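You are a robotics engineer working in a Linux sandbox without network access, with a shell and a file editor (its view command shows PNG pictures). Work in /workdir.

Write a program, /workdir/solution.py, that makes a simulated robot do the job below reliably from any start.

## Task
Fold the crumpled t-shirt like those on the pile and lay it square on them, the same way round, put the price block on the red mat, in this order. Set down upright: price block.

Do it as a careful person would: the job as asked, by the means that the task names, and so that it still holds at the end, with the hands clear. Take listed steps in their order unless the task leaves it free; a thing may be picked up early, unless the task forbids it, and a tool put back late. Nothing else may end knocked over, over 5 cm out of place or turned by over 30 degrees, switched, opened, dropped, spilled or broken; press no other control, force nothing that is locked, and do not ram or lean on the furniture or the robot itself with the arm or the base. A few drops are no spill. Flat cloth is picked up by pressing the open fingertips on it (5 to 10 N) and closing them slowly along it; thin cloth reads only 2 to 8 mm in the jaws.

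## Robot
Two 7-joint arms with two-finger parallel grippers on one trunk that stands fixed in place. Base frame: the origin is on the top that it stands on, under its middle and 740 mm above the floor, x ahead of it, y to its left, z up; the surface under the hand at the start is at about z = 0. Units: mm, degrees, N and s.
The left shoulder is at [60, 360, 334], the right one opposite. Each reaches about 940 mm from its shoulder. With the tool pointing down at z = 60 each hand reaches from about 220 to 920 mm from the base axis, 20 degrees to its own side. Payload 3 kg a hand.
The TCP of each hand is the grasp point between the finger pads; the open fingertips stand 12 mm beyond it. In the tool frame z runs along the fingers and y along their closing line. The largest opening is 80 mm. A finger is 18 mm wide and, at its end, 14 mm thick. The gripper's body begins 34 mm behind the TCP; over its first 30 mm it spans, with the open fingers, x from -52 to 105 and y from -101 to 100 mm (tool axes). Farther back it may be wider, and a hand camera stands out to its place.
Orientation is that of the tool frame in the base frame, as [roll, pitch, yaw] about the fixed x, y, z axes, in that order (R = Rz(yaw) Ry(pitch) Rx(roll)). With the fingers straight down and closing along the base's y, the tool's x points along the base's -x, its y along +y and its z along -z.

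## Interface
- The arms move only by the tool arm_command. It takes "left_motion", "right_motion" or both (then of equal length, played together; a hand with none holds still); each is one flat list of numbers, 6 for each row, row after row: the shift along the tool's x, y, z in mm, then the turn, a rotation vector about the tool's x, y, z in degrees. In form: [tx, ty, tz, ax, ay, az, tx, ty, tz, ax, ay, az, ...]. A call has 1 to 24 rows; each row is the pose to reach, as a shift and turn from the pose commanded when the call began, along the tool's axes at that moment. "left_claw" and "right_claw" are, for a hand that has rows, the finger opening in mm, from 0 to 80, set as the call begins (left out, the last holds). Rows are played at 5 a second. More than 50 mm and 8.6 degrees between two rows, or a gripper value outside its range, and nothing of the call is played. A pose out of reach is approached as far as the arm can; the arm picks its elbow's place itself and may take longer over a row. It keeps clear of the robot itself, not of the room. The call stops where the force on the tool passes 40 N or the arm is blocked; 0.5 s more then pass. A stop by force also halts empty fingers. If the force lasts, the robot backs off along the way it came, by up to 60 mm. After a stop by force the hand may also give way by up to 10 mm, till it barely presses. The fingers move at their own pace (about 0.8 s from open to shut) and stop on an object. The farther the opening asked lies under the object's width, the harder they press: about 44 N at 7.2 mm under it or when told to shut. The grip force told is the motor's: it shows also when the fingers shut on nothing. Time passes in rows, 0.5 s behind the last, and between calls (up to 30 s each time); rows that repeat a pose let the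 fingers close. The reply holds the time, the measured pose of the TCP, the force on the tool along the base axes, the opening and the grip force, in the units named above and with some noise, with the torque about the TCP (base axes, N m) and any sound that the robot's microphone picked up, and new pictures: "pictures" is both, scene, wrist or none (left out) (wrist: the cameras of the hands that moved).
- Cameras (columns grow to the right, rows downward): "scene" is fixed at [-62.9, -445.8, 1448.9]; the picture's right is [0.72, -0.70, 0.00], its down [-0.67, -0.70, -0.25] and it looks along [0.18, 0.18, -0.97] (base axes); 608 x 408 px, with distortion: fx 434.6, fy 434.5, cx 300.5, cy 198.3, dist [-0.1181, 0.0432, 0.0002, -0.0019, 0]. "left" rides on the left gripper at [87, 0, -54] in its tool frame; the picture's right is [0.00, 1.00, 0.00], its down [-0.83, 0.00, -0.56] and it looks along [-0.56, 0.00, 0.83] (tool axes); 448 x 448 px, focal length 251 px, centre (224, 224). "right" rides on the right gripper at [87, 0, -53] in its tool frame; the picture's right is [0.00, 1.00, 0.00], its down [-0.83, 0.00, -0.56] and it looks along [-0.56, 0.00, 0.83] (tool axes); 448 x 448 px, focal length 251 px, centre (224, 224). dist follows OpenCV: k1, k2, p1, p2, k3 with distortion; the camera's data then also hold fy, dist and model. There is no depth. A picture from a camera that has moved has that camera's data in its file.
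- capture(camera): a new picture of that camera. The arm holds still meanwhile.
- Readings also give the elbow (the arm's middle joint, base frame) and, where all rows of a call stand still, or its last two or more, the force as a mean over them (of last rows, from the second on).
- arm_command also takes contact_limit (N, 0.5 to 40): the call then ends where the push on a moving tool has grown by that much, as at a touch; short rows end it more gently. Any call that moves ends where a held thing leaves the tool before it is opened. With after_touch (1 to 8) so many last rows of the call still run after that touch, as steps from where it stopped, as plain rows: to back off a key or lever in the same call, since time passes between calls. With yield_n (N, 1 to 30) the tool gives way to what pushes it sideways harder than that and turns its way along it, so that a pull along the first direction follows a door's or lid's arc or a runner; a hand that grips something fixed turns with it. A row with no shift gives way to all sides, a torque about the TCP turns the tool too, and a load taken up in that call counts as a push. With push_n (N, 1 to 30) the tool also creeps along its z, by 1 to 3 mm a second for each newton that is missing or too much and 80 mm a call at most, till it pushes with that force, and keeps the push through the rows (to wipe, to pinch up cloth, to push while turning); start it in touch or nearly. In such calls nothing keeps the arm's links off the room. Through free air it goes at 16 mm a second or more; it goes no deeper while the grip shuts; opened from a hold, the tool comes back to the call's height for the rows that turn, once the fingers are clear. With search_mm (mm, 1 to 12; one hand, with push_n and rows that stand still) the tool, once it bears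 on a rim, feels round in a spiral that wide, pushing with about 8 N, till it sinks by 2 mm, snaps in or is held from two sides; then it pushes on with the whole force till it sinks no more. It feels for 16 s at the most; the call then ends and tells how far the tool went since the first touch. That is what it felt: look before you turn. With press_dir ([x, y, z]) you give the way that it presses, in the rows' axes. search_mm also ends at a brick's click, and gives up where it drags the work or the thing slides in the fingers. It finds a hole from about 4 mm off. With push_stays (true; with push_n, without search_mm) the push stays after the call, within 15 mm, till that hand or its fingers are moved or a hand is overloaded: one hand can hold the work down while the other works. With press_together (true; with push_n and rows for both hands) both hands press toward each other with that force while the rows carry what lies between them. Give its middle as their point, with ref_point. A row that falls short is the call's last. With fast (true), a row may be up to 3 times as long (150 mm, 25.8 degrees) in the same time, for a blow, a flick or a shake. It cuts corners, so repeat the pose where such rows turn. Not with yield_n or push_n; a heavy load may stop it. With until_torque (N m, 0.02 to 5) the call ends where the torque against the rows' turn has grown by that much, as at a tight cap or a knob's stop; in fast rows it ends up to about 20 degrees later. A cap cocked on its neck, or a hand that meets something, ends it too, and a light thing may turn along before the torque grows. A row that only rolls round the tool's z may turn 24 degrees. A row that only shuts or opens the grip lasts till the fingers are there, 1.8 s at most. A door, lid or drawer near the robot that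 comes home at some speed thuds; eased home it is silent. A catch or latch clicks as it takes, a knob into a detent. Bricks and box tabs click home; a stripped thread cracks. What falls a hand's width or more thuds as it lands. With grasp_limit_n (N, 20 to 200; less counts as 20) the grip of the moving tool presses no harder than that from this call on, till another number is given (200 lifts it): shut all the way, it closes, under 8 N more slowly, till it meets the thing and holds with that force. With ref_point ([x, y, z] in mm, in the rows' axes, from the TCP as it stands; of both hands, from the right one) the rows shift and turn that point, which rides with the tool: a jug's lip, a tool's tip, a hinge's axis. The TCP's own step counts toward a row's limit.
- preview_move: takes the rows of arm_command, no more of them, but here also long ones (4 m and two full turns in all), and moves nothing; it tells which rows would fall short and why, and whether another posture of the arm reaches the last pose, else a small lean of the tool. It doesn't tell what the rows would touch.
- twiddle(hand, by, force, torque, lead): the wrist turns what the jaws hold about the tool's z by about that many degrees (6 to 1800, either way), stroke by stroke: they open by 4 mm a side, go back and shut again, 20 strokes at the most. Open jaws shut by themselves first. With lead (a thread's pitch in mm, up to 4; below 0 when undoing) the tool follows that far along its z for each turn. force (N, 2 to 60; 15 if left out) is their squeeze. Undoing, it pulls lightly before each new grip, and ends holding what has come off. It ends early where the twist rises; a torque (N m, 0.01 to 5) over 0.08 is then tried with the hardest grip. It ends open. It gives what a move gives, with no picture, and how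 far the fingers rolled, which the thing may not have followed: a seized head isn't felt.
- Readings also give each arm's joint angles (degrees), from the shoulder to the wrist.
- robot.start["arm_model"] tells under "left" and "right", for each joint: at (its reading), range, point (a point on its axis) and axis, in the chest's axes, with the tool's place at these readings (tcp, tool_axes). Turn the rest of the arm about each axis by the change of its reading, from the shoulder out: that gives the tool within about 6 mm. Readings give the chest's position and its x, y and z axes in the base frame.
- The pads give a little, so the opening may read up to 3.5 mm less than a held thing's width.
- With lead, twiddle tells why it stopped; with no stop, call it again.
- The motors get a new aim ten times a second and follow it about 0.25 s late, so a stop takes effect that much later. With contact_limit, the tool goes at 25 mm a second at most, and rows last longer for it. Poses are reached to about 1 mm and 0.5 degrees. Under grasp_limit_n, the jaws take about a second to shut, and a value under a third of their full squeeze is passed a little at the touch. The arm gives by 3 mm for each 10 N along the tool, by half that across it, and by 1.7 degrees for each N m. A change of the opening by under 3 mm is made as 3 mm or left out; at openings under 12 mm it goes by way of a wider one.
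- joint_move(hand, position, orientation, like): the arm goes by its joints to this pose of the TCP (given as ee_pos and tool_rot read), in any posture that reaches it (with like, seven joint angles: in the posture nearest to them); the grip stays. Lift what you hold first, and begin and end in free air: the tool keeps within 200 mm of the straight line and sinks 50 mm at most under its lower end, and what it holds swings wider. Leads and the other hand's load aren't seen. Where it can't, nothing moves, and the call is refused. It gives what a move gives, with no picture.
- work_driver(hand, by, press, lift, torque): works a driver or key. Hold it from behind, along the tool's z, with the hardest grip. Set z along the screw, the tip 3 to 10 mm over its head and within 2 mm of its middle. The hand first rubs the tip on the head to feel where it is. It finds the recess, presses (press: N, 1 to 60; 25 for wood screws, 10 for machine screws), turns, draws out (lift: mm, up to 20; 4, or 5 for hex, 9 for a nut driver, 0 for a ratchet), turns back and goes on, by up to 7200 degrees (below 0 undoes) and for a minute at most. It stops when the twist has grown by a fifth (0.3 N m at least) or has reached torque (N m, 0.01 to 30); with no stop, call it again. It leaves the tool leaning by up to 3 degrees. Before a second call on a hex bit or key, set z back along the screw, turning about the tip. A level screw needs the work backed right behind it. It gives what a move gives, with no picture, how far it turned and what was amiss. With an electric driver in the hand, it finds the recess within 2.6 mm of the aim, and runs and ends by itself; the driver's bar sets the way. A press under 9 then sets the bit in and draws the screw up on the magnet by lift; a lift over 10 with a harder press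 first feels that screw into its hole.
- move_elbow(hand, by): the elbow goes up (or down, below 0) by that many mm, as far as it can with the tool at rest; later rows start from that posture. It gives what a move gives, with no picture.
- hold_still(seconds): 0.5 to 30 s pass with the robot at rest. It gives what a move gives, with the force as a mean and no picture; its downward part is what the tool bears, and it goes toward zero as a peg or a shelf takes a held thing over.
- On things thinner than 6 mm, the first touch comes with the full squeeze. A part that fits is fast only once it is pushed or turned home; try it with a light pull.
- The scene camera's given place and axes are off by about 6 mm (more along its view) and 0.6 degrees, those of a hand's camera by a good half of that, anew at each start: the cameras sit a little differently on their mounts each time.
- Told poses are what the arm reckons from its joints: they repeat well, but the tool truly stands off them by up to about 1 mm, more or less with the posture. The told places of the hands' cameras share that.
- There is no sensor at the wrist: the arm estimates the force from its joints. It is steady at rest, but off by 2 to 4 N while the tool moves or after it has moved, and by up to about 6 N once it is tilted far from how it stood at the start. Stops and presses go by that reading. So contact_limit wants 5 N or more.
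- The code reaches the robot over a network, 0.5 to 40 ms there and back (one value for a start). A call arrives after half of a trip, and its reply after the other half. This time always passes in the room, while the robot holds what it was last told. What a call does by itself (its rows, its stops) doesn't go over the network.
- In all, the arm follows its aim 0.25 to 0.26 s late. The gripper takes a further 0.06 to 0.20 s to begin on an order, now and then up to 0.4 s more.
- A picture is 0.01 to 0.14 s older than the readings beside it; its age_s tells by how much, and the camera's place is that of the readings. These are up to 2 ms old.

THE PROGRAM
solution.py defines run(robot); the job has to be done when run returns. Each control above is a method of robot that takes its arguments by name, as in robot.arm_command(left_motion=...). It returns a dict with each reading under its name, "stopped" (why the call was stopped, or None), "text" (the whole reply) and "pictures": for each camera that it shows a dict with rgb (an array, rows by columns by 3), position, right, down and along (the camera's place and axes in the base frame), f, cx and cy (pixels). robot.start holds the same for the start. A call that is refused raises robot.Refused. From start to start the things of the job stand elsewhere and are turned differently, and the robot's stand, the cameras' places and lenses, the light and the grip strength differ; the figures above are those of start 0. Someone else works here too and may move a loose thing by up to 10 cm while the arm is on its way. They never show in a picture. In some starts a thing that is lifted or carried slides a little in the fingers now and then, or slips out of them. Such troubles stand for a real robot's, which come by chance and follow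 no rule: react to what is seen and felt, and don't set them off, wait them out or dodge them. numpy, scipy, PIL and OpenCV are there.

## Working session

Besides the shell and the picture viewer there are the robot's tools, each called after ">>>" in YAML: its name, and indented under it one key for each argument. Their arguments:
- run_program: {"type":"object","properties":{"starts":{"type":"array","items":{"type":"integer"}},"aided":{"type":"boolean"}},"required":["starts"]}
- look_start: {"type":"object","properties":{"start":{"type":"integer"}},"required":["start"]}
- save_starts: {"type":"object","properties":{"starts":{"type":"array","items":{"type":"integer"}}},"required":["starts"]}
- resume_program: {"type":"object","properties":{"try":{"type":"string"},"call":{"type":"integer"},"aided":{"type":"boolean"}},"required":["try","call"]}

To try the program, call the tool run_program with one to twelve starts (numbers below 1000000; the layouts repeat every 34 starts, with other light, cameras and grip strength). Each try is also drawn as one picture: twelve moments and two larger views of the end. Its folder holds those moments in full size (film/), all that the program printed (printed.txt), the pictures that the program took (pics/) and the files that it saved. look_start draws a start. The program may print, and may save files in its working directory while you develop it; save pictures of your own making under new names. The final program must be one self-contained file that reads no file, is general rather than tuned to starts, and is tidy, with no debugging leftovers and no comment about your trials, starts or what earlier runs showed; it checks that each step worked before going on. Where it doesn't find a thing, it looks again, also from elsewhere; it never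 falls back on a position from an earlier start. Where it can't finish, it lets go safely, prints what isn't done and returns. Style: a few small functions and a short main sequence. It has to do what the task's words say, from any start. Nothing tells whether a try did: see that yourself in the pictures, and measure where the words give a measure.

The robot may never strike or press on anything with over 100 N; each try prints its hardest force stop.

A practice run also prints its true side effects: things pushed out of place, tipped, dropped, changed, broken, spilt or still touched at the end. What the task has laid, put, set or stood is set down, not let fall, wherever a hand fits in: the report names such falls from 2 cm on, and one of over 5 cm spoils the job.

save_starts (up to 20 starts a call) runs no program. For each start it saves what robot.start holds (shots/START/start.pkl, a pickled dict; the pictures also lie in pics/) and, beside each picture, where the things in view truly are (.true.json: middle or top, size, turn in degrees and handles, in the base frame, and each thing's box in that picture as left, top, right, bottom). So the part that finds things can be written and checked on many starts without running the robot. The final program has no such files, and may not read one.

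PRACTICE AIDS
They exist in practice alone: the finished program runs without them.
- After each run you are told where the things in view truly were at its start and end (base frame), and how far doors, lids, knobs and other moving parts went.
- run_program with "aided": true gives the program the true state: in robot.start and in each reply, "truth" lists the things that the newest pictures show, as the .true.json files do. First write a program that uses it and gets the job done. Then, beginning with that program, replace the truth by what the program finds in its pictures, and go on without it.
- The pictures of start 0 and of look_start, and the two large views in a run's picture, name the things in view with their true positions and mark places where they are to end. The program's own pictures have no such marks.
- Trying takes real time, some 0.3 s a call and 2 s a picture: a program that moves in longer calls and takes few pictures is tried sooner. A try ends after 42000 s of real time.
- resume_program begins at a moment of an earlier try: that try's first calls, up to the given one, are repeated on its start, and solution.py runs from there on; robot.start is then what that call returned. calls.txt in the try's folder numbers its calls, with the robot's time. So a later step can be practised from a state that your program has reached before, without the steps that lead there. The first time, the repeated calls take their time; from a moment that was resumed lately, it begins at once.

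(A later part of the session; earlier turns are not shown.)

```bash
cd /workdir; cat dev/b_see.py; cat dev/main.py; cat dev/h_log.py; cat dev/mk.sh
```

```text
# ---------------------------------------------------------------- seeing

def balanced(picture):
    """The picture's colours as floats, with the grey of the table made neutral."""
    rgb = picture['rgb'].astype(np.float32) + 1
    grey = rgb[:FINGER_ROW][(rgb.min(2) > 0.75 * rgb.max(2))[:FINGER_ROW]]
    white = np.median(grey, axis=0) if len(grey) > 2000 else np.ones(3, np.float32)
    return rgb * (white.mean() / white / 256)


def project(picture, points):
    offset = points - np.array(picture['position'])
    depth = np.maximum(offset @ np.array(picture['along']), 1e-3)
    return [(picture['f'] * (offset @ np.array(picture[axis])) / depth + picture[centre]).astype(np.float32)
            for axis, centre in (('right', 'cx'), ('down', 'cy'))]


def mount_error(picture):
    """How far a hand's camera sits from its told place, along its own axes, going by the pads of the open jaws."""
    light = np.log(5 + cv2.GaussianBlur(picture['rgb'].astype(np.float32).mean(axis=2), None, 0.8))
    pads = []
    for half in (light, light[:, ::-1]):
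        tip, face = np.clip(-np.gradient(half, axis=0), -0.2, 0.2), np.clip(np.gradient(half, axis=1), -0.2, 0.2)
        fit = sum(tip[282:322, 105 - k:150 - k] + face[283 + k:323 + k, 105:150] for k in range(10, 27))
        pads.append(np.add(np.unravel_index(cv2.GaussianBlur(fit, None, 1).argmax(), fit.shape), (282, 105)) - 223.5)
    (row_a, column_a), (row_b, column_b) = pads
    seen = np.array([column_a - column_b, row_a + row_b, 2 * picture['f']]) * 40 / -(column_a + column_b)
    return (PADS - seen) * (norm(PADS - seen) < 12)


class Plan:
    """Wrist pictures laid flat on a grid round `centre`, each cell from the camera that sees it most steeply."""

    def __init__(self, pictures, centre, half, cell=2.0, z=3.0):
        self.cell, self.pictures = cell, pictures
        axes = [np.arange(-extent, extent, cell) for extent in np.broadcast_to(half, 2)]
        self.xy = np.stack(np.meshgrid(*axes, indexing='ij'), axis=-1) + centre
        self.rgb, least = np.zeros(self.xy.shape[:2] + (3,), np.float32), np.full(self.xy.shape[:2], np.inf)
        for picture in pictures:
            rgb, seen = self.laid(picture, balanced(picture), z)
            slant = norm(self.xy - picture['position'][:2], axis=2) / picture['position'][2]
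            better = seen & (slant < least)
            self.rgb[better], least[better] = rgb[better], slant[better]
        self.seen = np.isfinite(least)
        self.hue, self.saturation, self.value = cv2.split(cv2.cvtColor(self.rgb, cv2.COLOR_RGB2HSV))

    def laid(self, picture, image, z):
        u, v = project(picture, np.dstack([self.xy, np.broadcast_to(z, self.xy.shape[:2])]))
        return cv2.remap(image, u, v, cv2.INTER_LINEAR), (u > 0) & (u < image.shape[1] - 1) & (v > 0) & (v < FINGER_ROW)

    def colour(self, low, high, saturation):
        return ((self.hue - low) % 360 < high - low) & (self.saturation > saturation) & (self.value > 0.05)

    def printed(self):
        return self.colour(*PRINT)

    def cloth(self):
        yellow = self.colour(*YELLOW)
        near = ndimage.distance_transform_edt(~yellow) * self.cell < 25
        return ndimage.binary_fill_holes(ndimage.binary_closing(yellow | (self.printed() & near)))

    def blobs(self, mask, least):
        """The mask's connected parts of at least `least` square mm, largest first."""
        labels, count = ndimage.label(ndimage.binary_opening(mask))
        parts = sorted((labels == k for k in range(1, count + 1)), key=np.sum, reverse=True)
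        return [part for part in parts if part.sum() * self.cell ** 2 >= least]

    def nearest(self, mask, place, least):
        """The part of the mask, of at least `least` square mm, whose middle is nearest to `place`."""
        parts = self.blobs(mask, least)
        if not parts:
            raise Failed('it is not where it was seen before')
        return min(parts, key=lambda part: norm(self.xy[part].mean(axis=0) - place))

    def heights(self, top=90):
        """The height of every cell, from the parallax between the first two pictures."""
        greys = [np.log(balanced(picture)[:, :, :2].mean(axis=2)) for picture in self.pictures[:2]]
        fine = [np.tanh(12 * (cv2.GaussianBlur(g, None, 0.7) - cv2.GaussianBlur(g, None, 3))) for g in greys]
        levels, window, scores = np.arange(-6.0, top, 1.5), 5 / self.cell, []
        for z in levels:
            a, b = (self.laid(picture, image, z)[0] for picture, image in zip(self.pictures, fine))
            ab, aa, bb = (cv2.GaussianBlur(term, None, window) for term in (a * b, a * a, b * b))
            scores.append(ab / np.sqrt(aa * bb + 1e-6))
        return ndimage.median_filter(levels[np.argmax(scores, axis=0)], 3)

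    def lobes(self, mask):
        """The parts that stick out of the mask's rounded bulk."""
        core = ndimage.distance_transform_edt(mask) * self.cell >= 50
        beyond = ndimage.distance_transform_edt(~core) * self.cell - 50
        return [(part, self.xy[part & (beyond > beyond[part].max() / 2)].mean(axis=0))
                for part in self.blobs(mask & (beyond > 4), 300)]


def front_edge(pictures):
    """How far ahead the table ends: where the colour changes most along a line across it."""
    plan = Plan(pictures, (530, 0), (210, 200), z=0)
    steps = norm(np.median(np.diff(np.log(cv2.GaussianBlur(plan.rgb, None, 1) + 0.02), axis=0), axis=1), axis=1)
    log('front', [(plan.xy[i, 0, 0] + 1, round(float(steps[i]), 3)) for i in np.argsort(-steps) if steps[i] == steps[max(0, i - 6):i + 7].max()][:3])
    return plan.xy[steps.argmax(), 0, 0] + 1


def box(points):
    """The smallest rectangle round the points: a frame at its middle along its longer side, its length and width."""
    centre, size, angle = cv2.minAreaRect(points.astype(np.float32))
    return Frame(centre, angle + 90 * (size[1] > size[0])), max(size), min(size)


def hem_frame(points, angle, depth, cell=2.0):
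    """A frame in the middle of the cloth's square end, facing about `angle`; its width, and how square it is."""
    best = None
    for turn in np.arange(-40, 40.5, 0.5):
        frame = Frame((0, 0), angle + turn)
        st = frame.of(points)
        start = np.partition(st[:, 0], 20)[20]
        across = st[st[:, 0] < start + depth, 1]
        low, high = np.percentile(across, [0.3, 99.7])
        fill = len(across) * cell ** 2 / (depth * (high - low + 2 * cell))
        if best is None or fill > best[2]:
            best = Frame(frame.at(start, (low + high) / 2), frame.angle), high - low + 2 * cell, fill
    return best


def edge(st, along, at, sign, band=10):
    """How far the points st reach toward `sign` across the axis `along`, at the place `at` on that axis."""
    near = st[abs(st[:, along] - at) < band, 1 - along]
    if not len(near):
        raise Failed('the shirt does not lie as expected')
    return sign * (np.percentile(sign * near, 99.5) + 1)


def run(robot):
    robot = Spy(robot)
    arms = Arms(robot)
    to_do = ['fold the shirt', 'lay it square on the pile', 'put the price block on the red mat']
    try:
        arms.draw_in()
        site = Site(arms)
        place = fold_shirt(arms, site, spread_shirt(arms, site))
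        del to_do[0]
        stack(arms, site, place)
        check_stack(arms, site)
        del to_do[0]
        retried(arms, move_block, site)
        print('Done.')
    except (Failed, robot.Refused) as failure:
        print('Stopped, because %s. Not done: %s.' % (failure, '; '.join(to_do)))
        arms.let_go()
    with suppress(Failed, robot.Refused):
        arms.travel({})


# ---------------------------------------------------------------- harness
import time, pickle, json
LOG = open('log.txt', 'w')
def log(*a): print(*a, file=LOG, flush=True)
MOUNTS = {h: [0, 0, 0] for h in HANDS}
class Spy:
    def __init__(s, robot):
        s.r = robot; s.start = robot.start; s.Refused = robot.Refused; s.t0 = time.time(); s.n = 0; s.truth = {}
        s.note(robot.start)
        if 'left_ee_pos' not in s.start: s.start = s.hold_still(seconds=0.5)
        if s.start['time_s'] > 1:
            s.start = dict(s.start, pictures={h: h for h in HANDS}); globals()['mount_error'] = lambda h: np.array(MOUNTS[h], float)
    def note(s, rep):
        for t in rep.get('truth') or []:
            s.truth[t['name'] + (str(int(t['centre'][2] > 20)) if 'folded' in t['name'] else '')] = t
    def __getattr__(s, name):
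        def call(**kw):
            try: rep = getattr(s.r, name)(**kw)
            except s.Refused as e: s.n += 1; log(s.n, name, 'REFUSED', kw.get('hand'), np.round(kw.get('position', 0)), np.round(kw.get('like', 0)), str(e)[:60]); raise
            s.n += 1; s.note(rep)
            if name == 'preview_move':
                if 'short' in rep['text']: log(s.n, 'preview', rep['text'][:200].replace('\n', ' | '))
            elif name == 'capture':
                t = [t for t in rep.get('truth') or [] if t['name'] == 'yellow t-shirt']
                log(s.n, 'shot', kw['camera'], [(np.array(k['own_corners']).astype(int).tolist(), k['neck'], k['lies_open'], k['top_z']) for k in t])
            else:
                rows = max([len(v) // 6 for k, v in kw.items() if 'motion' in k] + [0])
                log(s.n, name[:3], rows, ','.join(k for k in kw if 'motion' not in k and 'claw' not in k) if name != 'joint_move' else kw['hand'][0], 't=%.1f' % rep['time_s'], 'real=%.0f' % (time.time() - s.t0), (rep.get('stopped') or '').replace('stopped in', 'STOP').replace('the force on the tool', 'force')[:75],
                    *['%s(%d %d %d) F%d o%s j%d,%d,%d,%d' % (h[0], *np.round(rep[h + '_ee_pos']), round(rep[h + '_contact_force'][2]), rep[h + '_opening'], *rep[h + '_joint angles'][1:5]) for h in HANDS])
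                extra = [l for l in rep['text'].split('\n') if not l.startswith(('left_', 'right_', 'chest', 'time_s', 'stopped', 'left joints', 'right joints', 'stops so far'))]
                if extra and name != 'move_elbow': log('    ', str(extra)[:300])
            return rep
        return call
def true_sleeves(t):
    z = lambda p: complex(p[0], p[1])
    a, b = z(t['own_corners'][2]), z(t['own_corners'][3]); A, B = complex(137, -206), complex(145, -22)
    return [np.array([w.real, w.imag]) for w in (a + (w - A) * (b - a) / (B - A) for w in (complex(120, -8), complex(128, -212)))]
def show(f): return '%s %.1f' % (f.origin.round(), f.angle) + (' %.0fx%.0f top %.0f' % (f.length, f.width, f.top) if hasattr(f, 'top') else '')
#!/bin/sh
# mk.sh runfile : builds solution.py for practice
cd /workdir; cat dev/a_geo.py dev/b_see.py dev/c_steps.py dev/h_log.py "$@" > solution.py; python3 -m py_compile solution.py
```

```bash
cd /workdir; sed -n 1,260p dev/c_steps.py
```

```text
# ---------------------------------------------------------------- looking round

def nearer(place):
    return 'left' if place[1] > 0 else 'right'


def look(arms, centre, apart=150, z=400):
    """A picture from each hand of the table round `centre`."""
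    arms.travel(leaned({h: np.r_[centre + [0, apart * SIDE[h]], z, -90 * SIDE[h], 0, 8 * SIDE[h]] for h in HANDS}))
    return arms.shots()


def overhead(arms, centre, z=290, hand=None, sides=(-40, 40)):
    """Pictures from side by side, straight above `centre`, by the nearer hand."""
    hand = hand or nearer(centre)
    out = heading(way(heading(centre - SHOULDER[hand])) + way(heading(centre - POLE)))
    pictures = []
    for side in sides:
        xy = Frame(centre, out).at(34, side)
        arms.travel(leaned({hand: np.r_[xy, z, wrist_turn(hand, xy, out), -16 * way(out)]}))
        pictures += arms.shots([hand])
    return pictures


def survey(arms, attempt=0):
    """A coarse plan of all the table. Each further attempt sees it from other places."""
    ahead = (0, 70, -70)[attempt % 3]
    arms.travel({hand: rest(hand) + [ahead, 0, 0, 0, 0, 0] for hand in HANDS})
    return Plan(arms.shots() + look(arms, np.array([330 + ahead, 0]), 230, 450), (300, 0), (400, 920), cell=4, z=20)


class Folded(Frame):
    """A folded shirt: a frame at its middle that faces its collar, its length, width and the height of its top."""

    def __init__(self, plan, mask, top):
        frame, *size = box(plan.xy[mask])
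        marks = plan.xy[mask & plan.printed()]
        if len(marks) * plan.cell ** 2 < 500:
            raise Failed('no print shows on the folded shirt')
        quarter = round(wrap(heading(frame.origin - marks.mean(axis=0)) - frame.angle) / 90)
        super().__init__(frame.origin, wrap(frame.angle + 90 * quarter))
        self.length, self.width = np.roll(size, quarter)
        self.top = top

    def gap(self, points):
        """How far the points are from the shirt."""
        return norm(np.maximum(abs(self.of(points)) - np.array([self.length, self.width]) / 2, 0), axis=-1)


def measure_folded(arms, centre, hand=None):
    """Measure the folded shirt near `centre`, from right above it."""
    for _ in range(3):
        pictures = overhead(arms, centre, 330, hand)
        plan = Plan(pictures, centre, 230, z=40)
        top = np.median(plan.heights(110)[plan.nearest(plan.cloth(), centre, 15000)])
        plan = Plan(pictures, centre, 230, z=top - 8)
        shirt = Folded(plan, plan.nearest(plan.cloth(), centre, 15000), top)
        if norm(shirt.origin - centre) < 45:
            break
        centre = shirt.origin
    log('folded', show(shirt))
    return shirt


class Site:
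    """The pile, the middle of the heap, the table's front edge and the bench, which is the place to fold at."""

    def __init__(self, arms):
        for attempt in range(3):
            plan = survey(arms, attempt)
            blobs = plan.blobs(plan.cloth(), 15000)
            if len(blobs) > 1:
                break
        else:
            raise Failed('the pile and the shirt are not both in sight')
        blobs.sort(key=lambda blob: -(blob & plan.printed()).sum() * (blob.sum() / np.prod(box(plan.xy[blob])[1:])) ** 4)
        self.front = front_edge(plan.pictures[2:])
        self.heap = plan.xy[max(blobs[1:], key=np.sum)].mean(axis=0)
        self.pile = measure_folded(arms, plan.xy[blobs[0]].mean(axis=0))
        self.blocks = [plan.xy[blob].mean(axis=0) for blob in self.sighted(plan, WOOD, BLOCK)[:1]]
        self.bench = min(BENCHES, key=lambda bench: (abs(bench.of(self.pile.origin)[1]) < 280 or bench.origin[0] > self.front,
                                                     abs(wrap(bench.angle - self.pile.angle)) < 90))
        log('site', self.front, self.heap.round(), show(self.bench), np.round(self.blocks).tolist(), {h: m.round(1).tolist() for h, m in arms.mounts.items()})

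    def sighted(self, plan, colour, size):
        """The patches on the table that may be a thing of this colour and size, those nearest to the pile first."""
        gap, area = self.pile.gap(plan.xy), size[0] * size[1]
        blobs = plan.blobs(plan.colour(*colour) & (gap > 12) & (plan.xy[..., 0] < self.front + 10), area / 4)
        return sorted((blob for blob in blobs if blob.sum() * plan.cell ** 2 < 4 * area), key=lambda blob: gap[blob].mean())


def outline(arms, site):
    """The points of the table that the shirt covers."""
    middle = site.bench.at(200)
    plan = Plan(look(arms, middle), middle, 380)
    return plan.xy[plan.nearest(plan.cloth() & (site.pile.gap(plan.xy) > 25), middle, 15000)]


# ---------------------------------------------------------------- handling cloth

def point(xy, z, closing, tilt=0):
    return np.r_[xy, z, closing, tilt]


def pinch(arms, station, width, shift=(0, 0)):
    """Press the open fingertips on the cloth and close them; the hands move by `shift` meanwhile."""
    hands = list(station)
    arms.move([leaned({h: raised(pose, 35) for h, pose in station.items()}), {h: raised(pose, 8) for h, pose in station.items()},
               station], 30, claw=width)
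    arms.play([station] * int(max(pose[2] for pose in station.values()) / 4), push_n=8)
    low = arms.poses(hands)
    start = {h: raised(pose, max(0, TIP + 2.5 + 0.12 * norm(pose[4:]) - pose[2])) for h, pose in low.items()}
    if any(start[h][2] > low[h][2] for h in hands):
        arms.play([start])
    shut = {h: pose + np.r_[shift, 0, 0, 0, 0] for h, pose in start.items()}
    for eased in (0, 3, 3):
        shut = {h: raised(pose, eased) for h, pose in shut.items()}
        if arms.play(divided([arms.poses(hands), shut], 12) + [shut] * 2, claw=0):
            break
    check_hold(arms, hands)


def check_hold(arms, hands):
    if not all(1.2 < arms.opening(hand) < 40 for hand in hands):
        raise Failed('the cloth is not in the jaws')


def release(arms, hands, slack, wipe=()):
    """Loosen the jaws by `slack`, draw them along the stations `wipe` so that the cloth slides out, and take them away."""
    way_out = [arms.poses(hands), *wipe]
    clear = {hand: raised(pose, 25) for hand, pose in way_out[-1].items()}
    arms.play(way_out[:1] * 3 + divided(way_out + [clear], 15), claw=[slack + 2 * arms.opening(hand) for hand in way_out[0]])
    arms.play([clear] * 2 + divided([clear, over(clear, 80)], 35), claw=80)


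def lead(arms, tracks, width, step, slack, wipe=0):
    """Pinch the cloth at the tracks' first points, take it along them and let go before their last `wipe` points."""
    stations = arms.start_on(ways_along(tracks))
    held = len(stations) - wipe
    pinch(arms, stations[0], width, way(tracks[0][0][3]) * width / 2)
    arms.move(stations[1:held], step)
    check_hold(arms, stations[0])
    release(arms, stations[0], slack, stations[held:])


def turn_over(start, end, inward, heights, apex):
    """A track that takes an edge from `start` over to `end`."""
    return [point(start + (end - start) * (1 - np.cos(np.pi * k)) / 2, np.interp(k, (0, 1), heights) + apex * np.sin(np.pi * k), inward)
            for k in np.linspace(0, 1, 7)[1:]]


def until(done, step, arms, site, points, *more):
    """Do a step on the shirt, look at it, and do the step again while its outline is not as it should be."""
    for _ in range(4):
        try:
            step(arms, site, points, *more)
        except Failed as failure:
            log('FAILED', step.__name__, failure)
            arms.let_go()
        points = outline(arms, site)
        if done(site, points, *more):
            return points
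        log('NOT DONE', step.__name__)
    raise Failed('the step "%s" does not come out right' % step.__name__.replace('_', ' '))


# ---------------------------------------------------------------- spreading the shirt

# Places to fold at: each frame stands at the hem's middle and faces the collar.
BENCHES = [Frame((595, 0), 180), Frame((58, 0), 0), Frame((205, -290), 30), Frame((205, 290), -30)]


def heap_lobes(arms, place):
    """The heap's middle and the tips of what sticks out of it, the large and flat ones first."""
    for _ in range(3):
        plan = Plan(overhead(arms, place), place, 230, z=10)
        heap = plan.nearest(plan.cloth(), place, 12000)
        place, last = plan.xy[heap].mean(axis=0), place
        if norm(place - last) < 45:
            break
    heights = plan.heights()
    lobes = sorted(plan.lobes(heap), key=lambda lobe: -lobe[0].sum() / (max(np.median(heights[lobe[0]]), 15) + 10))
    log('lobes', place.round(), [(tip.round().tolist(), int(part.sum() * 4), float(np.median(heights[part]))) for part, tip in lobes])
    if len(lobes) < 2:
        raise Failed('no cuffs show on the heap')
    return place, lobes


def bring_heap(arms, site):
    """Slide the heap to the bench, its collar toward the hem's place. Returns where the left and right cuff then are."""
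    heap, lobes = heap_lobes(arms, site.heap)
    collar, *cuffs = [tip for _, tip in sorted(lobes[:3], key=lambda lobe: -lobe[0].sum())]
    if len(cuffs) < 2:
        raise Failed('the cuffs do not both show')
    now = Frame(np.mean(cuffs, axis=0), heading(cuffs[0] - cuffs[1]) - 90)
    now = Frame(now.origin, now.angle + 180 * (now.of(collar)[0] > 0))
    goal = Frame(site.bench.at(250), now.angle + wrap(site.bench.angle - now.angle))
    track = [point(heap, 30, now.angle), point(heap, 36, now.angle), point(goal.at(*now.of(heap)), 36, goal.angle)]
    stations = arms.start_on(ways_along([track]))
    arms.move(stations[:1], 30, claw=80)
    arms.jaws(stations[0], 0)
    check_hold(arms, stations[0])
    arms.move(stations[1:])
    release(arms, stations[0], 80)
    site.heap = goal.at(*now.of(heap))
    return [goal.at(0, side * norm(cuffs[0] - cuffs[1]) / 2) for side in (1, -1)]


def open_out(arms, site, points, cuffs):
    """Hang the shirt by its cuffs, pull it wide and lay it down hem first."""
    bench = site.bench
    if np.ptp(bench.of(points)[:, 1]) < 330:
        tips = [tip for _, tip in heap_lobes(arms, points.mean(axis=0))[1]]
        left, right = (min(tips, key=lambda tip: norm(tip - cuff)) for cuff in cuffs)
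    else:
        left, right = (points[np.argsort(-side * bench.of(points)[:, 1])[:60]].mean(axis=0) for side in (1, -1))
    if norm(left - right) < 140:
        raise Failed('the cuffs do not both show')
    angle = bench.angle + wrap(heading(left - right) - 90 - bench.angle)
    hang = [(170, 420, 200), (125, 330, 235), (140, 305, 235), (180, 265, 235), (245, 187, 235), (310, 110, 235), (315, 60, 200)]
    room = max(0, 95 - norm(bench.origin - POLE))
    tracks = [[point(cuff + 4 * side * way(angle + 90), z, angle) for z in (20, 150)]
              + [point(bench.at(room + s, side * t), z, bench.angle) for s, z, t in hang] for cuff, side in ((left, 1), (right, -1))]
    stations = arms.start_on(ways_along(tracks))
    hands = list(stations[0])
    pinch(arms, stations[0], 60)
    arms.move(stations[1:4])
    outward = {h: np.r_[side * way(bench.angle + 90), 0, 0, 0, 0] for h, side in zip(hands, (1, -1))}
    arms.play([{h: pose + outward[h] * by for h, pose in stations[3].items()} for by in range(10, 61, 10)], contact_limit=7)
    check_hold(arms, hands)
    slack = norm(np.subtract(*(arms.pose(hand)[:2] for hand in hands))) / 2 - 235 - 12
    arms.move([leaned({h: pose + outward[h] * slack for h, pose in station.items()}) for station in stations[3:]])
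    release(arms, hands, 54)


def hem_shows(site, points, *_):
    hem, width, fill = hem_frame(points, site.bench.angle, 80)
    log('hem', show(hem), round(width), round(fill, 3))
    return width > 1.5 * site.pile.width and fill > 0.85


def lay_flat(arms, site, points):
    """Hang the shirt by its hem and lay it down collar first, its hem at the bench's origin."""
    bench = site.bench
    hem, width, _ = hem_frame(points, bench.angle, 80)
    lay = [(470, 430), (435, 402), (330, 330), (210, 210), (150, 150), (90, 90), (45, 48), (25, 26)]
    tracks = []
    for t in (width / 2 - 18, 18 - width / 2):
        grip = edge(hem.of(points), 1, t, -1) + 27
        tracks.append([point(hem.at(s, t), z, hem.angle) for s, z in ((grip - 20, 20), (grip, 120), (grip, 250), (grip, 460))]
                      + [point(bench.at(s, t), z, bench.angle) for s, z in lay])
    stations = arms.start_on(ways_along(tracks))
    for pose in [pose for station in stations[-2:] for pose in station.values()]:
        pose[2] += 0.45 * norm(pose[4:])
    pinch(arms, stations[0], 40, 20 * way(hem.angle))
    arms.move(stations[1:5])
    arms.move(stations[4:])
    check_hold(arms, stations[0])
```

```bash
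cd /workdir; sed -n 260,500p dev/c_steps.py
```

```text
    check_hold(arms, stations[0])
    release(arms, stations[0], 30)


def lies_flat(site, points):
    hem, width, fill = hem_frame(points, site.bench.angle, 200)
    log('flat', show(hem), round(width), round(fill, 3), hem.of(points)[:, 0].max().round())
    return width > 1.6 * site.pile.width and fill > 0.95 and hem.of(points)[:, 0].max() > 1.8 * site.pile.length


def spread_shirt(arms, site):
    """Get from the heap to the shirt lying flat, face down, on the bench. Returns its outline."""
    cuffs = retried(arms, bring_heap, site)
    points = until(hem_shows, open_out, arms, site, np.array([site.heap]), cuffs)
    return until(lies_flat, lay_flat, arms, site, points)


# ---------------------------------------------------------------- folding

def flap_grips(site, points, hem, side, line):
    """Where the hem and the sleeve on one side still reach out beyond the line t = `line`, as (s, t) of the edge."""
    st = hem.of(points[points[:, 0] < site.front])
    low = int(max(42, 155 - norm(hem.origin - POLE)))
    sleeve = max(range(low + 220, int(st[:, 0].max()) - 40, 6), key=lambda s: side * edge(st, 0, s, side, 14) + 0.05 * s)
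    return [(s, edge(st, 0, s, side)) for s in (low, sleeve) if side * (edge(st, 0, s, side) - line) > 32]


def fold_side(arms, site, points, hem, side, line):
    """Fold one side of the shirt in, about the line t = `line` of the hem's frame."""
    inward, tracks = hem.angle - 90 * side, []
    for s, t in flap_grips(site, points, hem, side, line):
        grip = t - 24 * side
        start, end = hem.at(s, grip), hem.at(s, 2 * line - grip + 12 * side)
        log('  grip', s, round(grip), round(line))
        tracks.append([point(hem.at(s, grip + 18 * side), 21, inward)]
                      + turn_over(start, end, inward, (18, 28), 0.75 * abs(grip - line)))
    lead(arms, tracks if ways_along(tracks) else tracks[:1], 36, 30, slack=24)


def side_is_in(*args):
    return not flap_grips(*args)


def fold_half(arms, site, points):
    """Fold the collar end over, so that the shoulders come to lie on the hem."""
    hem, width, fill = hem_frame(points, site.bench.angle, 300)
    st, inward, tracks = hem.of(points), hem.angle + 180, []
    room = max(0, 190 - norm(hem.origin - POLE))
    shoulders = np.array([edge(st, 0, st[:, 0].max() - 56, side) - 15 * side for side in (1, -1)])
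    for t, landing in zip(shoulders, shoulders - shoulders.mean() + [3, -3]):
        top = edge(st, 1, t, 1)
        flap = max(38, hem.at(top, t)[0] + 26 - site.front)
        start, end = hem.at(room + top - flap, t), hem.at(room + flap + 6, landing)
        log('strip', show(hem), round(width), round(fill, 3), st[:, 0].max().round(), round(top), round(flap), round(t))
        tracks.append([point(hem.at(top - flap + 25, t), 21, inward, 3), point(start, 24, inward)]
                      + turn_over(start, end, inward, (24, 34), 135) + [point(end + (flap - 6) * way(inward), 42, inward, 22)])
    lead(arms, tracks, 50, 35, slack=12, wipe=1)


def is_halved(site, points):
    return box(points)[1] < 1.3 * site.pile.length


def fold_shirt(arms, site, points):
    """Fold both sides of the flat shirt in and then fold it in half. Returns the folded shirt."""
    half = site.pile.width / 2 - 7
    for side in (1, -1):
        hem, width, _ = hem_frame(points, site.bench.angle, 200)
        points = until(side_is_in, fold_side, arms, site, points, hem, side, half if side > 0 else width / 2 - 7 - 2 * half)
    return until(is_halved, fold_half, arms, site, points).mean(axis=0)


# ---------------------------------------------------------------- stacking

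def sliding(packet, stage):
    """The shirt's frames on its way to `stage`; it keeps well ahead of the arm's foot."""
    bend = np.array([max(packet.origin[0], stage.origin[0], 300), (packet.origin[1] + stage.origin[1]) / 2])
    return [Frame((1 - k) ** 2 * packet.origin + 2 * k * (1 - k) * bend + k ** 2 * stage.origin,
                  packet.angle + k * wrap(stage.angle - packet.angle)) for k in np.linspace(0, 1, 8)]


def staging(packet, site):
    """Where to lay the folded shirt, turned like the pile, so that one straight pull takes it onto the pile."""
    pile, size, options = site.pile, np.array([packet.length, packet.width]), []
    rim = np.array([p for p in product(np.linspace(-0.5, 0.5, 9), repeat=2) if max(map(abs, p)) == 0.5]) * size
    for pull in np.arange(-177.5, 180, 5):
        back = -way(pull) * ((size + 65) / abs(way(pull))).min()
        stage = Frame(pile.at(*back), pile.angle)
        frames = sliding(packet, stage) + [Frame(pile.at(*k * back), pile.angle) for k in np.linspace(0.9, 0.1, 12)]
        rims = np.array([frame.origin + rim @ frame.axes for frame in frames])
        free = min((norm(rims - centre, axis=2) - radius).min() for centre, radius in FEET + [(place, 40) for place in site.blocks])
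        too_far = max(stage.origin[0] - site.front + 50, rims[7, :, 0].max() - AHEAD + 15)
        faults = max(0, 12 - free) + max(0, too_far) + 50 * (pile.gap(rims[:8]).min() < 15)
        options.append((3 * faults + np.interp(abs(pull), (0, 60, 90, 140, 180), (120, 30, 15, 0, 15)), stage, (pull, round(free), round(too_far))))
    best = min(options, key=lambda option: option[0])
    log('stage', show(best[1]), best[2])
    return best[1]


def slide(arms, packet, stage):
    """Press the open fingertips on the leading part of the folded shirt and slide it along the table."""
    frames = sliding(packet, stage)
    ahead = np.clip(packet.of(stage.origin) / 4, -45, 45)
    ways = [ways_along([[point(f.at(*ahead * share), packet.top - 1, f.angle + closing) for f in frames]], len(frames))
            for closing, share in ((0, (0.5, 1.2)), (90, (1, 0.5)))]
    stations = arms.start_on(ways[0] + ways[1])
    hand, = stations[0]
    arms.move([{hand: raised(stations[0][hand], 20)}, stations[0]], 30, claw=80)
    arms.play(stations[:1] * 8, push_n=10)
    sunk = arms.pose(hand)[2] - stations[0][hand][2]
    arms.move([{hand: raised(station[hand], sunk)} for station in stations[1:]], 25, push_n=10)
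    arms.move([over(arms.poses([hand]), 80)], 30)


def draw_up(arms, packet, pile):
    """Pinch the folded shirt's rim where it faces the pile, lift that, and pull the shirt straight onto the pile."""
    pull, far = heading(pile.origin - packet.origin) - packet.angle, norm(pile.origin - packet.origin)
    out, half = way(pull), np.array([packet.length, packet.width]) / 2 - [8 * (way(pull)[0] > 0), 0]
    grip, rim = (((half - inside) / abs(out)).min() for inside in (32, 0))
    width = min(rim - grip + 18, 80)

    def at(gone, z, beyond=0, tilt=0):
        frame = Frame(packet.origin + (pile.origin - packet.origin) * gone / far, packet.angle + wrap(pile.angle - packet.angle) * gone / far)
        return point(frame.at(*(grip + beyond) * out), z, frame.angle + pull + 180, tilt)

    log('draw', round(wrap(pull)), round(far), round(grip), round(width))
    top = pile.top
    track = [at(0, 22, width / 2, 8), at(0, 40), at(25, top + 70), at(far - 100, top + 80), at(far - 30, top + 62),
             at(far - 8, top + 52), at(far - 8, top + 35, 14), at(far - 8, top + 37, 34)]
    lead(arms, [track], width, 30, slack=18, wipe=1)


def stack(arms, site, place):
    """Line the folded shirt up beside the pile and draw it up onto it."""
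    site.pile = measure_folded(arms, site.pile.origin)
    packet = measure_folded(arms, place, nearer(site.pile.origin))
    stage = staging(packet, site)
    for _ in range(3):
        slide(arms, packet, stage)
        packet = measure_folded(arms, stage.origin, nearer(site.pile.origin))
        if abs(wrap(packet.angle - stage.angle)) < 6 and norm(packet.origin - stage.origin) < 30:
            break
    draw_up(arms, packet, site.pile)


def check_stack(arms, site):
    pile, whole = site.pile, measure_folded(arms, site.pile.origin)
    if whole.top < pile.top + 10 or whole.length > pile.length + 35 or whole.width > pile.width + 35:
        raise Failed('the shirt does not lie square on the pile')


# ---------------------------------------------------------------- the block

def find(arms, site, colour, size, place=None):
    """A frame along the thing of this colour and size, seen from right above. It is first looked for at `place`."""
    for attempt in range(4):
        places = [place]
        if place is None or attempt:
            plan = survey(arms, attempt)
            places = [plan.xy[blob].mean(axis=0) for blob in site.sighted(plan, colour, size)[:2]]
        for place in places:
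            for _ in range(3):
                plan = Plan(overhead(arms, place, 240, sides=[0]), place, 170, cell=1, z=size[2])
                found = [box(plan.xy[blob]) for blob in site.sighted(plan, colour, size)]
                log('  find', size, place.round(), [(show(f), round(a), round(b)) for f, a, b in found])
                if not found:
                    break
                frame, length, width = min(found, key=lambda one: norm(np.subtract(one[1:], size[:2])))
                if norm(frame.origin - place) < 25 and abs(np.subtract((length, width), size[:2])).max() < 14:
                    return frame
                place = frame.origin
    raise Failed('the %s is not in sight' % ('block' if size == BLOCK else 'mat'))


def body_gap(poses, pile):
    """How far the gripper's body stays from the pile with the folded shirt on it."""
    corners = np.array([(x, y, -34) for x in (-45, 0, 45) for y in (-101, -50, 0, 50, 101)] + [(105, y, -34) for y in (-25, 25)])
    places = poses[:, None, :3] + corners @ rotation(poses).as_matrix().transpose(0, 2, 1)
    return np.hypot(pile.gap(places[..., :2]), np.maximum(places[..., 2] - pile.top - 25, 0)).min()


def block_ways(site, block, mat):
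    """Ways to take the block and set it on the mat, the easiest first. The hand leans alike all along, so it stays upright."""
    hand, options = nearer(mat.origin), []
    for quarter, lean, turn, shift in product(range(4), (0, 12, 22, 30, 38, 46), range(0, 360, 15), (-14, 0, 14)):
        take, put = (np.r_[xy, z, wrist_turn(hand, xy, yaw)] for xy, z, yaw in (
            (block.origin, 25, block.angle + 90 * quarter), (mat.at(shift), 25 + MAT[2], mat.angle + turn)))
        carry = np.vstack([take, np.linspace(take, put, 7) + [0, 0, 16, 0], put])
        poses = np.c_[carry, -lean * way(carry[:, 3]).T]
        cost = (3 * strain({hand: poses}).max() + 5 * max(0, 22 - body_gap(poses, site.pile)) + 0.015 * lean ** 2
                + 25 * (quarter % 2) + 0.4 * abs(shift) + 0.08 * abs(put[3] - take[3]) + 15 * abs(way(turn + 90 * quarter)[1]))
        options.append((cost, poses, (quarter, lean, turn, shift)))
    options.sort(key=lambda option: option[0])
    log('block ways', [(round(o[0]), o[2]) for o in options[:3]])
    return [[{hand: pose} for pose in (backed(poses[0], 80), *poses, backed(poses[-1], 60))] for _, poses, _ in options[:12:3]]


def backed(pose, by):
    """The pose drawn back along the fingers."""
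    return pose - np.r_[rotation(pose).apply([0, 0, by]), 0, 0, 0]


def move_block(arms, site):
    """Take the block, carry it just above the table, set it down on the mat and see that it stands there."""
    mat, block = find(arms, site, RED, MAT), find(arms, site, WOOD, BLOCK, *site.blocks)
    hover, take, *carry, put, away = arms.start_on(block_ways(site, block, mat))
    hand, = take
    arms.move([hover], claw=80)
    plan = Plan(arms.shots([hand]), block.origin, 70, cell=1, z=BLOCK[2] * 0.7)
    seen = plan.xy[plan.nearest(plan.colour(*WOOD), block.origin, 900)].mean(axis=0)
    log('hover', block.of(seen).round())
    if norm(seen - block.origin) > 16:
        raise Failed('the block has been moved')
    arms.move([take], 20, contact_limit=15)
    arms.jaws([hand], 0, grasp_limit_n=30)
    if arms.opening(hand) < BLOCK[1] - 8:
        raise Failed('the block is not in the jaws')
    arms.move(carry, 25)
    arms.play(divided([carry[-1], put], 4) + [put], contact_limit=20)
    arms.jaws([hand], 80)
    arms.move([away, over(put, 130)], 30)
    offset = mat.of(find(arms, site, WOOD, BLOCK, mat.origin).origin)
    log('on mat', offset.round())
    if abs(offset[0]) > 26 or abs(offset[1]) > 18:
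        raise Failed('the block does not stand on the mat')


def retried(arms, step, *args):
    """Do a step; where it fails, let go and begin it anew."""
    for last in (False, False, False, True):
        try:
            return step(arms, *args)
        except Failed as failure:
            log('FAILED', step.__name__, failure)
            if last:
                raise
            arms.let_go()
```

View /workdir/start0/pics/000_scene.png

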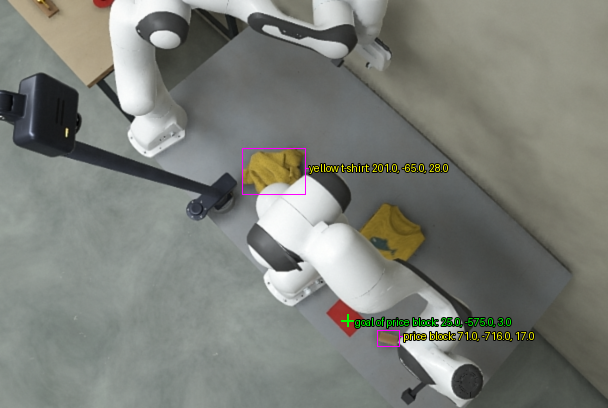

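```bash
cd /workdir; cat tmp/lay.py; cat tmp/lg.sh tmp/last.sh; cat tmp/p1.py; cat tmp/looks.py; cat tmp/k6.py; cat dev/r9.py; ls runs | tail -30; nproc; free -g
```

```text
import json,glob,pickle,numpy as np,re
LAY={}
for n in range(34):
    T={}
    for f in glob.glob(f'shots/{n}/pics/*.true.json'):
        for t in json.load(open(f))['things']:
            k=t['name']+(str(int(t['centre'][2])) if 'folded' in t['name'] else ''); T[k]=t
    L={}
    t=T.get('folded yellow t-shirt31') or T.get('folded yellow t-shirt32')
    if t: L['pile']=(*t['centre'][:2],(t['yaw']+90+180)%360-180)
    t=T.get('price block')
    if t: L['block']=(*t['centre'][:2],t['yaw'])
    t=T.get('red mat')
    if t: L['mat']=(*t['top'][:2],t['yaw'])
    t=T.get('yellow t-shirt')
    if t: L['heap']=tuple(t['centre'][:2])
    for f in sorted(glob.glob(f'runs/0[23][0-9]_start{n}/log.txt')):
        s=open(f).read(); m=re.search(r'folded \[ *(-?\d+)\. +(-?\d+)\.\] (-?[\d.]+)',s); b=re.search(r'site (\d+).*\[\[(-?\d+)\.0, (-?\d+)',s)
        if m and b:
            L.setdefault('pile',tuple(map(float,m.groups()))); L.setdefault('block',(float(b.group(2)),float(b.group(3)),0)); L['front']=int(b.group(1))
    L['kind']='C' if n in (9,10,12,23,25) else 'B' if n in (2,5,7,17,20,21,24,27,28,31,32,33) else 'A'
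    L.setdefault('front',{'A':680,'C':520,'B':{21:520,33:520,27:419,20:373}.get(n,470)}[L['kind']])
    LAY[n]=L
if __name__=='__main__':
    for n,L in sorted(LAY.items(),key=lambda x:x[1]['kind']): print(n,L['kind'],L['front'],*['%s %s'%(k,tuple(int(x) for x in L[k])) if k in L else '-' for k in ('pile','block','mat','heap')])
#!/bin/sh
# lg.sh run start... : the short log
r=$1; shift
for s in "$@"; do echo "== $s"; grep -E -v '^[0-9]+ (shot|joi [0-9] [lr] t=[0-9.]+ real=[0-9]+  l|arm [0-9]+ [a-z_,]* ?t=[0-9.]+ real=[0-9]+  l)|force changed|^front|  find|^hover|^  ways|^lobes' /workdir/runs/${r}_start$s/log.txt | sed 's/  */ /g;s/ real=[0-9]*//;s/{.left.*//' | cut -c1-${W:-190}; done
#!/bin/sh
# last.sh n : the last n overhead pairs of the newest run laid flat
cd /workdir; r=$(ls runs | tail -1); n=$1; sh tmp/lg.sh $(echo $r | sed 's/_start/ /')
set -- $(ls runs/$r/pics | grep png | cut -c1-3 | tail -$(($n*2))); A=""
while [ $# -gt 1 ]; do A="$A $r $1 $2"; shift; shift; done
python3 tmp/p1.py ${Z:-40} ${K:-1.4} $A
# p1.py z K run picA picB [run picA picB ...] : pair laid flat
exec(open('tmp/t1.py').read().split("if __name__")[0])
z=float(sys.argv[1]); K=float(sys.argv[2]); ims=[]; A=sys.argv[3:]
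for r,a,b in zip(A[::3],A[1::3],A[2::3]):
    P=[load(glob.glob(f'runs/{r}/pics/{int(k):03d}_*.png')[0]) for k in (a,b)]
    c=np.mean([p['position'][:2] for p in P],0)+35*way(heading(P[0]['down']))
    pl=Plan(P,c,170,cell=1/K,z=z); im=show(pl)
    for x in range(-100,800,50):
        for y in range(-900,1000,50): cv2.circle(im,px(pl,(x,y)),1+(x%100==0 and y%100==0),(0,0,255),-1)
    cv2.putText(im,'%s %s (%d,%d)'%(r,a,*c),(4,14),0,.45,(255,255,255),1); ims.append(im)
sheet(ims,1920)
# looks.py run... : every pair of pictures laid flat
exec(open('tmp/t1.py').read().split("if __name__")[0])
ims=[]; skip=int(sys.argv[1]); K=float(sys.argv[2])
for r in sys.argv[3:]:
    fs=[f for f in sorted(glob.glob(f'runs/{r}/pics/*.png')) if '/000_' not in f and 'scene' not in f]
    for a,b in list(zip(fs[::2],fs[1::2]))[skip:]:
        P=[load(a),load(b)]; two=a[-8:]!=b[-8:]
        c=np.mean([p['position'][:2] for p in P],0)
        if not two: c=c+35*way(heading(P[0]['down']))
        half=290 if two else 190
        pl=Plan(P,c,half,cell=half/150/K,z=4 if two else 30); im=show(pl)
        for x in range(-100,800,100):
            for y in range(-900,1000,100): cv2.circle(im,px(pl,(x,y)),1,(0,0,255),-1)
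        cv2.putText(im,'%s %s (%d,%d)'%(r[:3]+r[9:],a.split('/')[-1][:3],*c),(4,14),0,.45,(255,255,255),1); ims.append(im)
sheet(ims,1920)
exec(open('tmp/k2.py').read().split("def show")[0]); exec(open('tmp/lay.py').read().split("if __name__")[0])
show=lambda f:'%s %.0f'%(f.origin.round(),f.angle)
class Stop(Exception): pass
class FA:
    def start_on(s,ways): raise Stop(len(ways))
class S: pass
import sys
for n,L in sorted(LAY.items(),key=lambda x:x[1]['kind']):
    if 'pile' not in L or L['kind'] not in sys.argv[1]: continue
    site=S(); P=site.pile=Folded.__new__(Folded); Frame.__init__(P,L['pile'][:2],L['pile'][2]); P.length,P.width,P.top=225,186,33
    site.blocks=[np.array(L['block'][:2])]; site.front=L['front']
    k=Frame(*{'A':((505,0),0),'B':((265,10),180),'C':((300,-220),180)}[L['kind']]); k.length,k.width,k.top=219,188,24
    out=[]; log=lambda *a: out.append(' '.join(map(str,a if a[0]!='  ways' else [a[1][0][0][0],*a[1][0][1:]])))
    st=staging(k,site); st.length,st.width=219,188
    for f,a in ((slide,(k,st)),(draw_up,(st,P))):
        try: f(FA(),*a)
        except Stop: pass
    print(n,' | '.join(out).replace('np.float64',''))
def run(robot):
    arms = Arms(robot); arms.draw_in(); arms.travel({})
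    import re
    def ask(st):
        t = robot.preview_move(**arms.motions(st))['text']
        f = re.findall(r'\(row (\d+): ([^;]*); short by ([\d.]+)', t)
        return '%s(%d)' % ('ok' if 'short' not in t else ','.join('%s%d' % ('A' if 'other arm' in b else 'J' if 'joint' in b else 'B', float(c)) for a, b, c in f[-1:]), strain(st[-1]).max())
    P = lambda x, y, z, lf, ls, yaw=90: {h: np.r_[x, y * SIDE[h], z, -yaw * SIDE[h], -lf, ls * SIDE[h]] for h in HANDS}
    arms.travel(P(268, 143, 210, 0, 15))
    for x, z, yaw in ((83, 40, 90), (83, 40, 70), (100, 40, 90)):
        log('lay', x, z, yaw, 'sideways 8 14 20 26 32')
        for lf in (0, 10, 20, 30, 40):
            log('  ', lf, *[ask([P(208, 143, 150, lf / 2, 15), P(148, 143, 90, lf * .8, (15 + ls) / 2, yaw), P(x, 143, z, lf, ls, yaw)]) for ls in (8, 14, 20, 26, 32)])
    for x in (465, 195):
        arms.travel(leaned(P(x + 20, 100, 130, 0, 0, 270)))
        log('half', x, 'sideways 0 -5 -10 -15', [np.round(arms.reading[h + '_joint angles']).astype(int).tolist() for h in HANDS])
        for y in (55, 62, 70, 78):
            log('  ', y, *[ask([P(x, y + 15, 70, 0, ls, 270), P(x, y, 18, 0, ls, 270)]) for ls in (0, -5, -10, -15)])
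    arms.travel({})
029_start33
029_start5
030_start33
031_start1
031_start18
031_start2
031_start24
031_start3
031_start32
031_start33
031_start4
031_start5
031_start7
032_start1
033_start1
034_start1
035_start1
036_start1
037_start1
038_start1
039_start1
039_start2
039_start24
039_start32
039_start4
039_start5
039_start6
039_start7
040_start9
041_start9
2
               total        used        free      shared  buff/cache   available
Mem:               3           0           3           0           0           3
Swap:              0           0           0
```

```bash
cd /workdir; python3 tmp/lay.py; cat tmp/k2.py; cat tmp/t1.py | head -30; cat tmp/pin.py; sh tmp/lg.sh 039 1 5
```

```text
0 A 679 pile (298, -498, 2) block (71, -716, -60) mat (25, -575, -90) heap (201, -65)
1 A 677 pile (287, -502, 33) block (25, -738, -172) mat (25, -575, -90) heap (180, -62)
3 A 679 pile (314, -512, -18) block (132, -719, -151) mat (25, -575, -90) heap (166, -113)
4 A 677 pile (250, -614, 22) block (10, -755, 105) mat (25, -575, -90) heap (188, -71)
6 A 681 pile (248, -493, 5) block (93, -698, -29) mat (25, -575, -90) heap (210, -62)
8 A 680 pile (279, -558, 20) block (-21, -793, -71) mat (25, -575, -90) heap (238, -102)
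11 A 680 - block (44, -687, 74) mat (25, -575, -90) heap (213, -135)
13 A 675 pile (331, -551, 29) block (45, -767, 48) mat (25, -575, -90) heap (249, -111)
14 A 683 pile (352, -546, -16) block (116, -693, 145) mat (25, -575, -90) heap (204, -81)
15 A 680 pile (274, -512, 13) block (-17, -713, -150) mat (25, -575, -90) heap (206, -46)
16 A 680 pile (235, -560, -2) block (74, -712, -175) mat (25, -575, -90) heap (181, -131)
18 A 681 pile (199, -587, -32) block (-10, -831, -147) mat (25, -575, -90) heap (228, -106)
19 A 677 pile (349, -563, -19) block (144, -635, 40) mat (25, -575, -90) heap (235, -67)
22 A 679 pile (275, -487, -33) block (24, -717, -107) mat (25, -575, -90) heap (247, -140)
26 A 680 - block (78, -752, -153) mat (25, -575, -90) heap (209, -124)
29 A 680 pile (283, -537, 21) block (65, -742, 76) mat (25, -575, -90) heap (221, -32)
30 A 680 pile (276, -559, 8) block (139, -735, 119) mat (25, -575, -90) heap (211, -80)
2 B 471 pile (61, 572, 167) block (382, 768, 27) mat (375, 575, 90) heap (143, 95)
5 B 469 pile (158, 601, -157) block (390, 743, -70) mat (375, 575, 90) heap (196, 23)
7 B 471 pile (145, 568, 162) block (374, 684, -89) mat (375, 575, 90) heap (161, 88)
17 B 470 pile (177, 593, 148) block (326, 787, 147) mat (375, 575, 90) heap (266, 122)
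20 B 373 pile (43, 563, 172) block (273, 655, 165) mat (275, 525, 90) heap (121, 106)
21 B 520 pile (185, 596, -174) block (392, 667, -30) mat (425, 525, 90) heap (286, -9)
24 B 469 pile (148, 555, 178) block (386, 724, 60) mat (375, 575, 90) heap (170, 127)
27 B 419 pile (127, 640, -169) block (345, 818, -127) mat (325, 575, 90) heap (168, 60)
28 B 470 pile (170, 565, 156) block (407, 815, 102) mat (375, 575, 90) heap (185, 102)
31 B 470 pile (68, 590, -167) block (352, 732, -16) mat (375, 575, 90) heap (182, 112)
32 B 469 pile (186, 603, -158) block (401, 729, 59) mat (375, 575, 90) heap (263, 155)
33 B 519 pile (204, 548, -159) block (331, 747, 28) mat (425, 525, 90) heap (303, 66)
9 C 517 pile (227, 90, 157) block (453, 296, 5) mat (425, 125, 90) heap (288, -385)
10 C 520 - block (416, 347, -55) mat (425, 225, 90) heap (282, -309)
12 C 521 pile (273, 151, 173) block (436, 358, -60) mat (425, 225, 90) heap (315, -203)
23 C 520 - block (456, 343, 89) mat (425, 225, 90) heap (302, -274)
25 C 520 - block (368, 365, -135) mat (425, 225, 90) heap (299, -268)
import time
def log(*a): print(*a)
for f in ('a_geo','b_see','c_steps'): exec(open(f'dev/{f}.py').read())
np.set_printoptions(suppress=True,linewidth=200)
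def show(name,tracks,full=False):
    t=time.time(); print(name,end=''); w=ways_along(tracks)
    if w: print('     %.1fs'%(time.time()-t),[[p[3:].round().astype(int).tolist() for p in s.values()] for s in (w[0] if full else [w[0][0],w[0][len(w[0])//2],w[0][-1]])])
    return w
def side_tracks(hem,side,line,grips):
    inward,tracks=hem.angle-90*side,[]
    for s,grip in grips:
        start,end=hem.at(s,grip),hem.at(s,2*line-grip+12*side)
        tracks.append([point(hem.at(s,grip+18*side),21,inward)]+turn_over(start,end,inward,(18,28),0.75*abs(grip-line)))
    return tracks
if __name__=='__main__':
 for nm,bench in (('A',Frame((592,0),180)),('B',Frame((52,0),0))):
    hang=[(170,420,200),(125,330,235),(140,305,235),(180,265,235),(245,187,235),(310,110,235),(315,60,200)]
    show(nm+' open',[[point(bench.at(240,side*108),z,bench.angle) for z in (20,150)]+[point(bench.at(s,side*t),z,bench.angle) for s,z,t in hang] for side in (1,-1)])
    lay=[(470,430),(435,402),(330,330),(210,210),(150,150),(90,90),(45,48),(25,26)]
    show(nm+' lay',[[point(bench.at(s,t-25),z,bench.angle) for s,z in ((160,20),(180,120),(180,250),(180,460))]+[point(bench.at(s,t),z,bench.angle) for s,z in lay] for t in (142,-142)])
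    for side,line,g in ((1,85,[(42,136),(335,172)]),(1,85,[(73,136),(296,180)]),(-1,-49,[(73,-101),(296,-155)])):
        h=bench if side>0 else Frame(bench.at(0,-37),bench.angle)
        tr=side_tracks(h,side,line,g); show(nm+' side%d'%side,tr)
        if nm=='B' and g[1][0]==296: show('   hem only',tr[:1]); show('   sleeve only',tr[1:])
    room=max(0,190-norm(bench.origin)); inward=bench.angle+180; top=428; flap=38; tr=[]
    for t in (70,-70):
        start,end=bench.at(room+top-flap,t),bench.at(room+flap-10,t)
        tr.append([point(bench.at(top-flap+25,t),21,inward,3),point(start,24,inward)]+turn_over(start,end,inward,(24,34),135)+[point(end+(flap-6)*way(inward),42,inward,22)])
    show(nm+' half',tr)
import sys,json,glob
exec(open('dev/a_geo.py').read()); exec(open('dev/b_see.py').read())
def load(f):
    p=json.load(open(f[:-4]+'.json')); p={k:np.array(v) if isinstance(v,list) else v for k,v in p.items()}
    p['rgb']=cv2.imread(f)[:,:,::-1]; return p
def show(pl,mask=None,k=1):
    im=np.clip(pl.rgb*255,0,255).astype(np.uint8)[:,:,::-1].copy()
    if mask is not None: im[mask&~ndimage.binary_erosion(mask)]=(255,0,0)
    return cv2.resize(im[::-1,::-1],None,fx=k,fy=k,interpolation=cv2.INTER_CUBIC)
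def px(pl,p,k=1): return (int(((pl.xy[-1,-1,1]-p[1])/pl.cell+.5)*k),int(((pl.xy[-1,-1,0]-p[0])/pl.cell+.5)*k))
def sheet(ims,W=1900,name='tmp/v.jpg'):
    rows=[[]];w=0
    for im in ims:
        if w+im.shape[1]>W and rows[-1]: rows.append([]);w=0
        rows[-1].append(im);w+=im.shape[1]
    rows=[np.hstack([np.pad(i,((0,max(j.shape[0] for j in r)-i.shape[0]),(0,0),(0,0))) for i in r]) for r in rows];W=max(r.shape[1] for r in rows)
    cv2.imwrite(name,np.vstack([np.pad(r,((0,0),(0,W-r.shape[1]),(0,0))) for r in rows]),[1,88])
if __name__=='__main__':
  import time
  for f,d in (('011_start13/pics/021_left',80),('011_start14/pics/021_left',80),('011_start19/pics/021_left',80),('009_start14/pics/062_left',230),('009_start14/pics/079_left',230)):
    t=time.time(); pl=Plan([load('runs/'+f+'.png')],(400,0),350); m=pl.blobs(pl.cloth(),5000)[0]
    fr,w,fill=hem_frame(pl.xy[m],180,d,2); print(fr.origin.round(),fr.angle,round(w),round(fill,3),round(time.time()-t,2))
import re,glob,sys
for r in sys.argv[1:]:
  for f in sorted(glob.glob(f'runs/{r}_start*/log.txt')):
    L=[l for l in open(f) if re.match(r'\d+ arm',l)]; out=[]
    for a,b in zip(L,L[1:]):
        if 'push_n' in a:
            P=re.findall(r'[lr]\((-?\d+) (-?\d+) (-?\d+)\) F(-?\d+)',a); Q=re.findall(r' o([\d.]+)',b)
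            st=re.search(r'row \d \((\w)\w+ hand\): (?:the )?force.* at (\d+) N',b)
            out.append('/'.join(f'{p[2]}:{p[3]}' for p in P if int(p[2])<60)+('!'+st.group(1)+st.group(2) if st else ''))
    print(f.split('/')[1],*out)
== 1
folded [ 287. -501.] 33.7 227x187 top 32
site 677.0 [181. -59.] [595. 0.] 180.0 [[27.0, -738.0]] 
hem [445. 30.] 185.0 320 0.979
flat [591. 1.] 182.0 327 0.983 439.0
 grip 42 139 87
 grip 292 170 87
 grip 42 -99 -54
 grip 286 -154 -54
strip [595. 7.] 183.5 181 0.972 439.0 426 38 74
strip [595. 7.] 183.5 181 0.972 439.0 423 38 -78
folded [ 287. -501.] 33.7 226x187 top 33
folded [498. -0.] 3.7 220x184 top 26
stage [ 375. -143.] 33.7 (np.float64(-137.5), 39, -142)
folded [ 377. -140.] 31.0 226x186 top 18
draw -135 372 86 63
folded [ 279. -493.] 37.2 223x192 top 63
block ways [(20, (2, 30, 180, 0)), (21, (0, 30, 180, 0)), (23, (2, 30, 165, 0))]
on mat [2. 2.]
== 5
folded [158. 599.] -157.6 226x186 top 34
site 469.0 [201. 26.] [58. 0.] 0.0 [[391.0, 747.0]] 
hem [228. 1.] -0.5 320 0.982
FAILED lay_flat the arms cannot reach there
flat [230. 9.] 0.0 454 0.782 238.0
NOT DONE lay_flat
FAILED lay_flat the arms cannot reach there
flat [230. 8.] 0.0 452 0.785 238.0
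NOT DONE lay_flat
FAILED lay_flat the arms cannot reach there
flat [230. 9.] 0.0 454 0.782 238.0
NOT DONE lay_flat
FAILED lay_flat the arms cannot reach there
flat [230. 8.] 0.0 452 0.785 238.0
NOT DONE lay_flat
```

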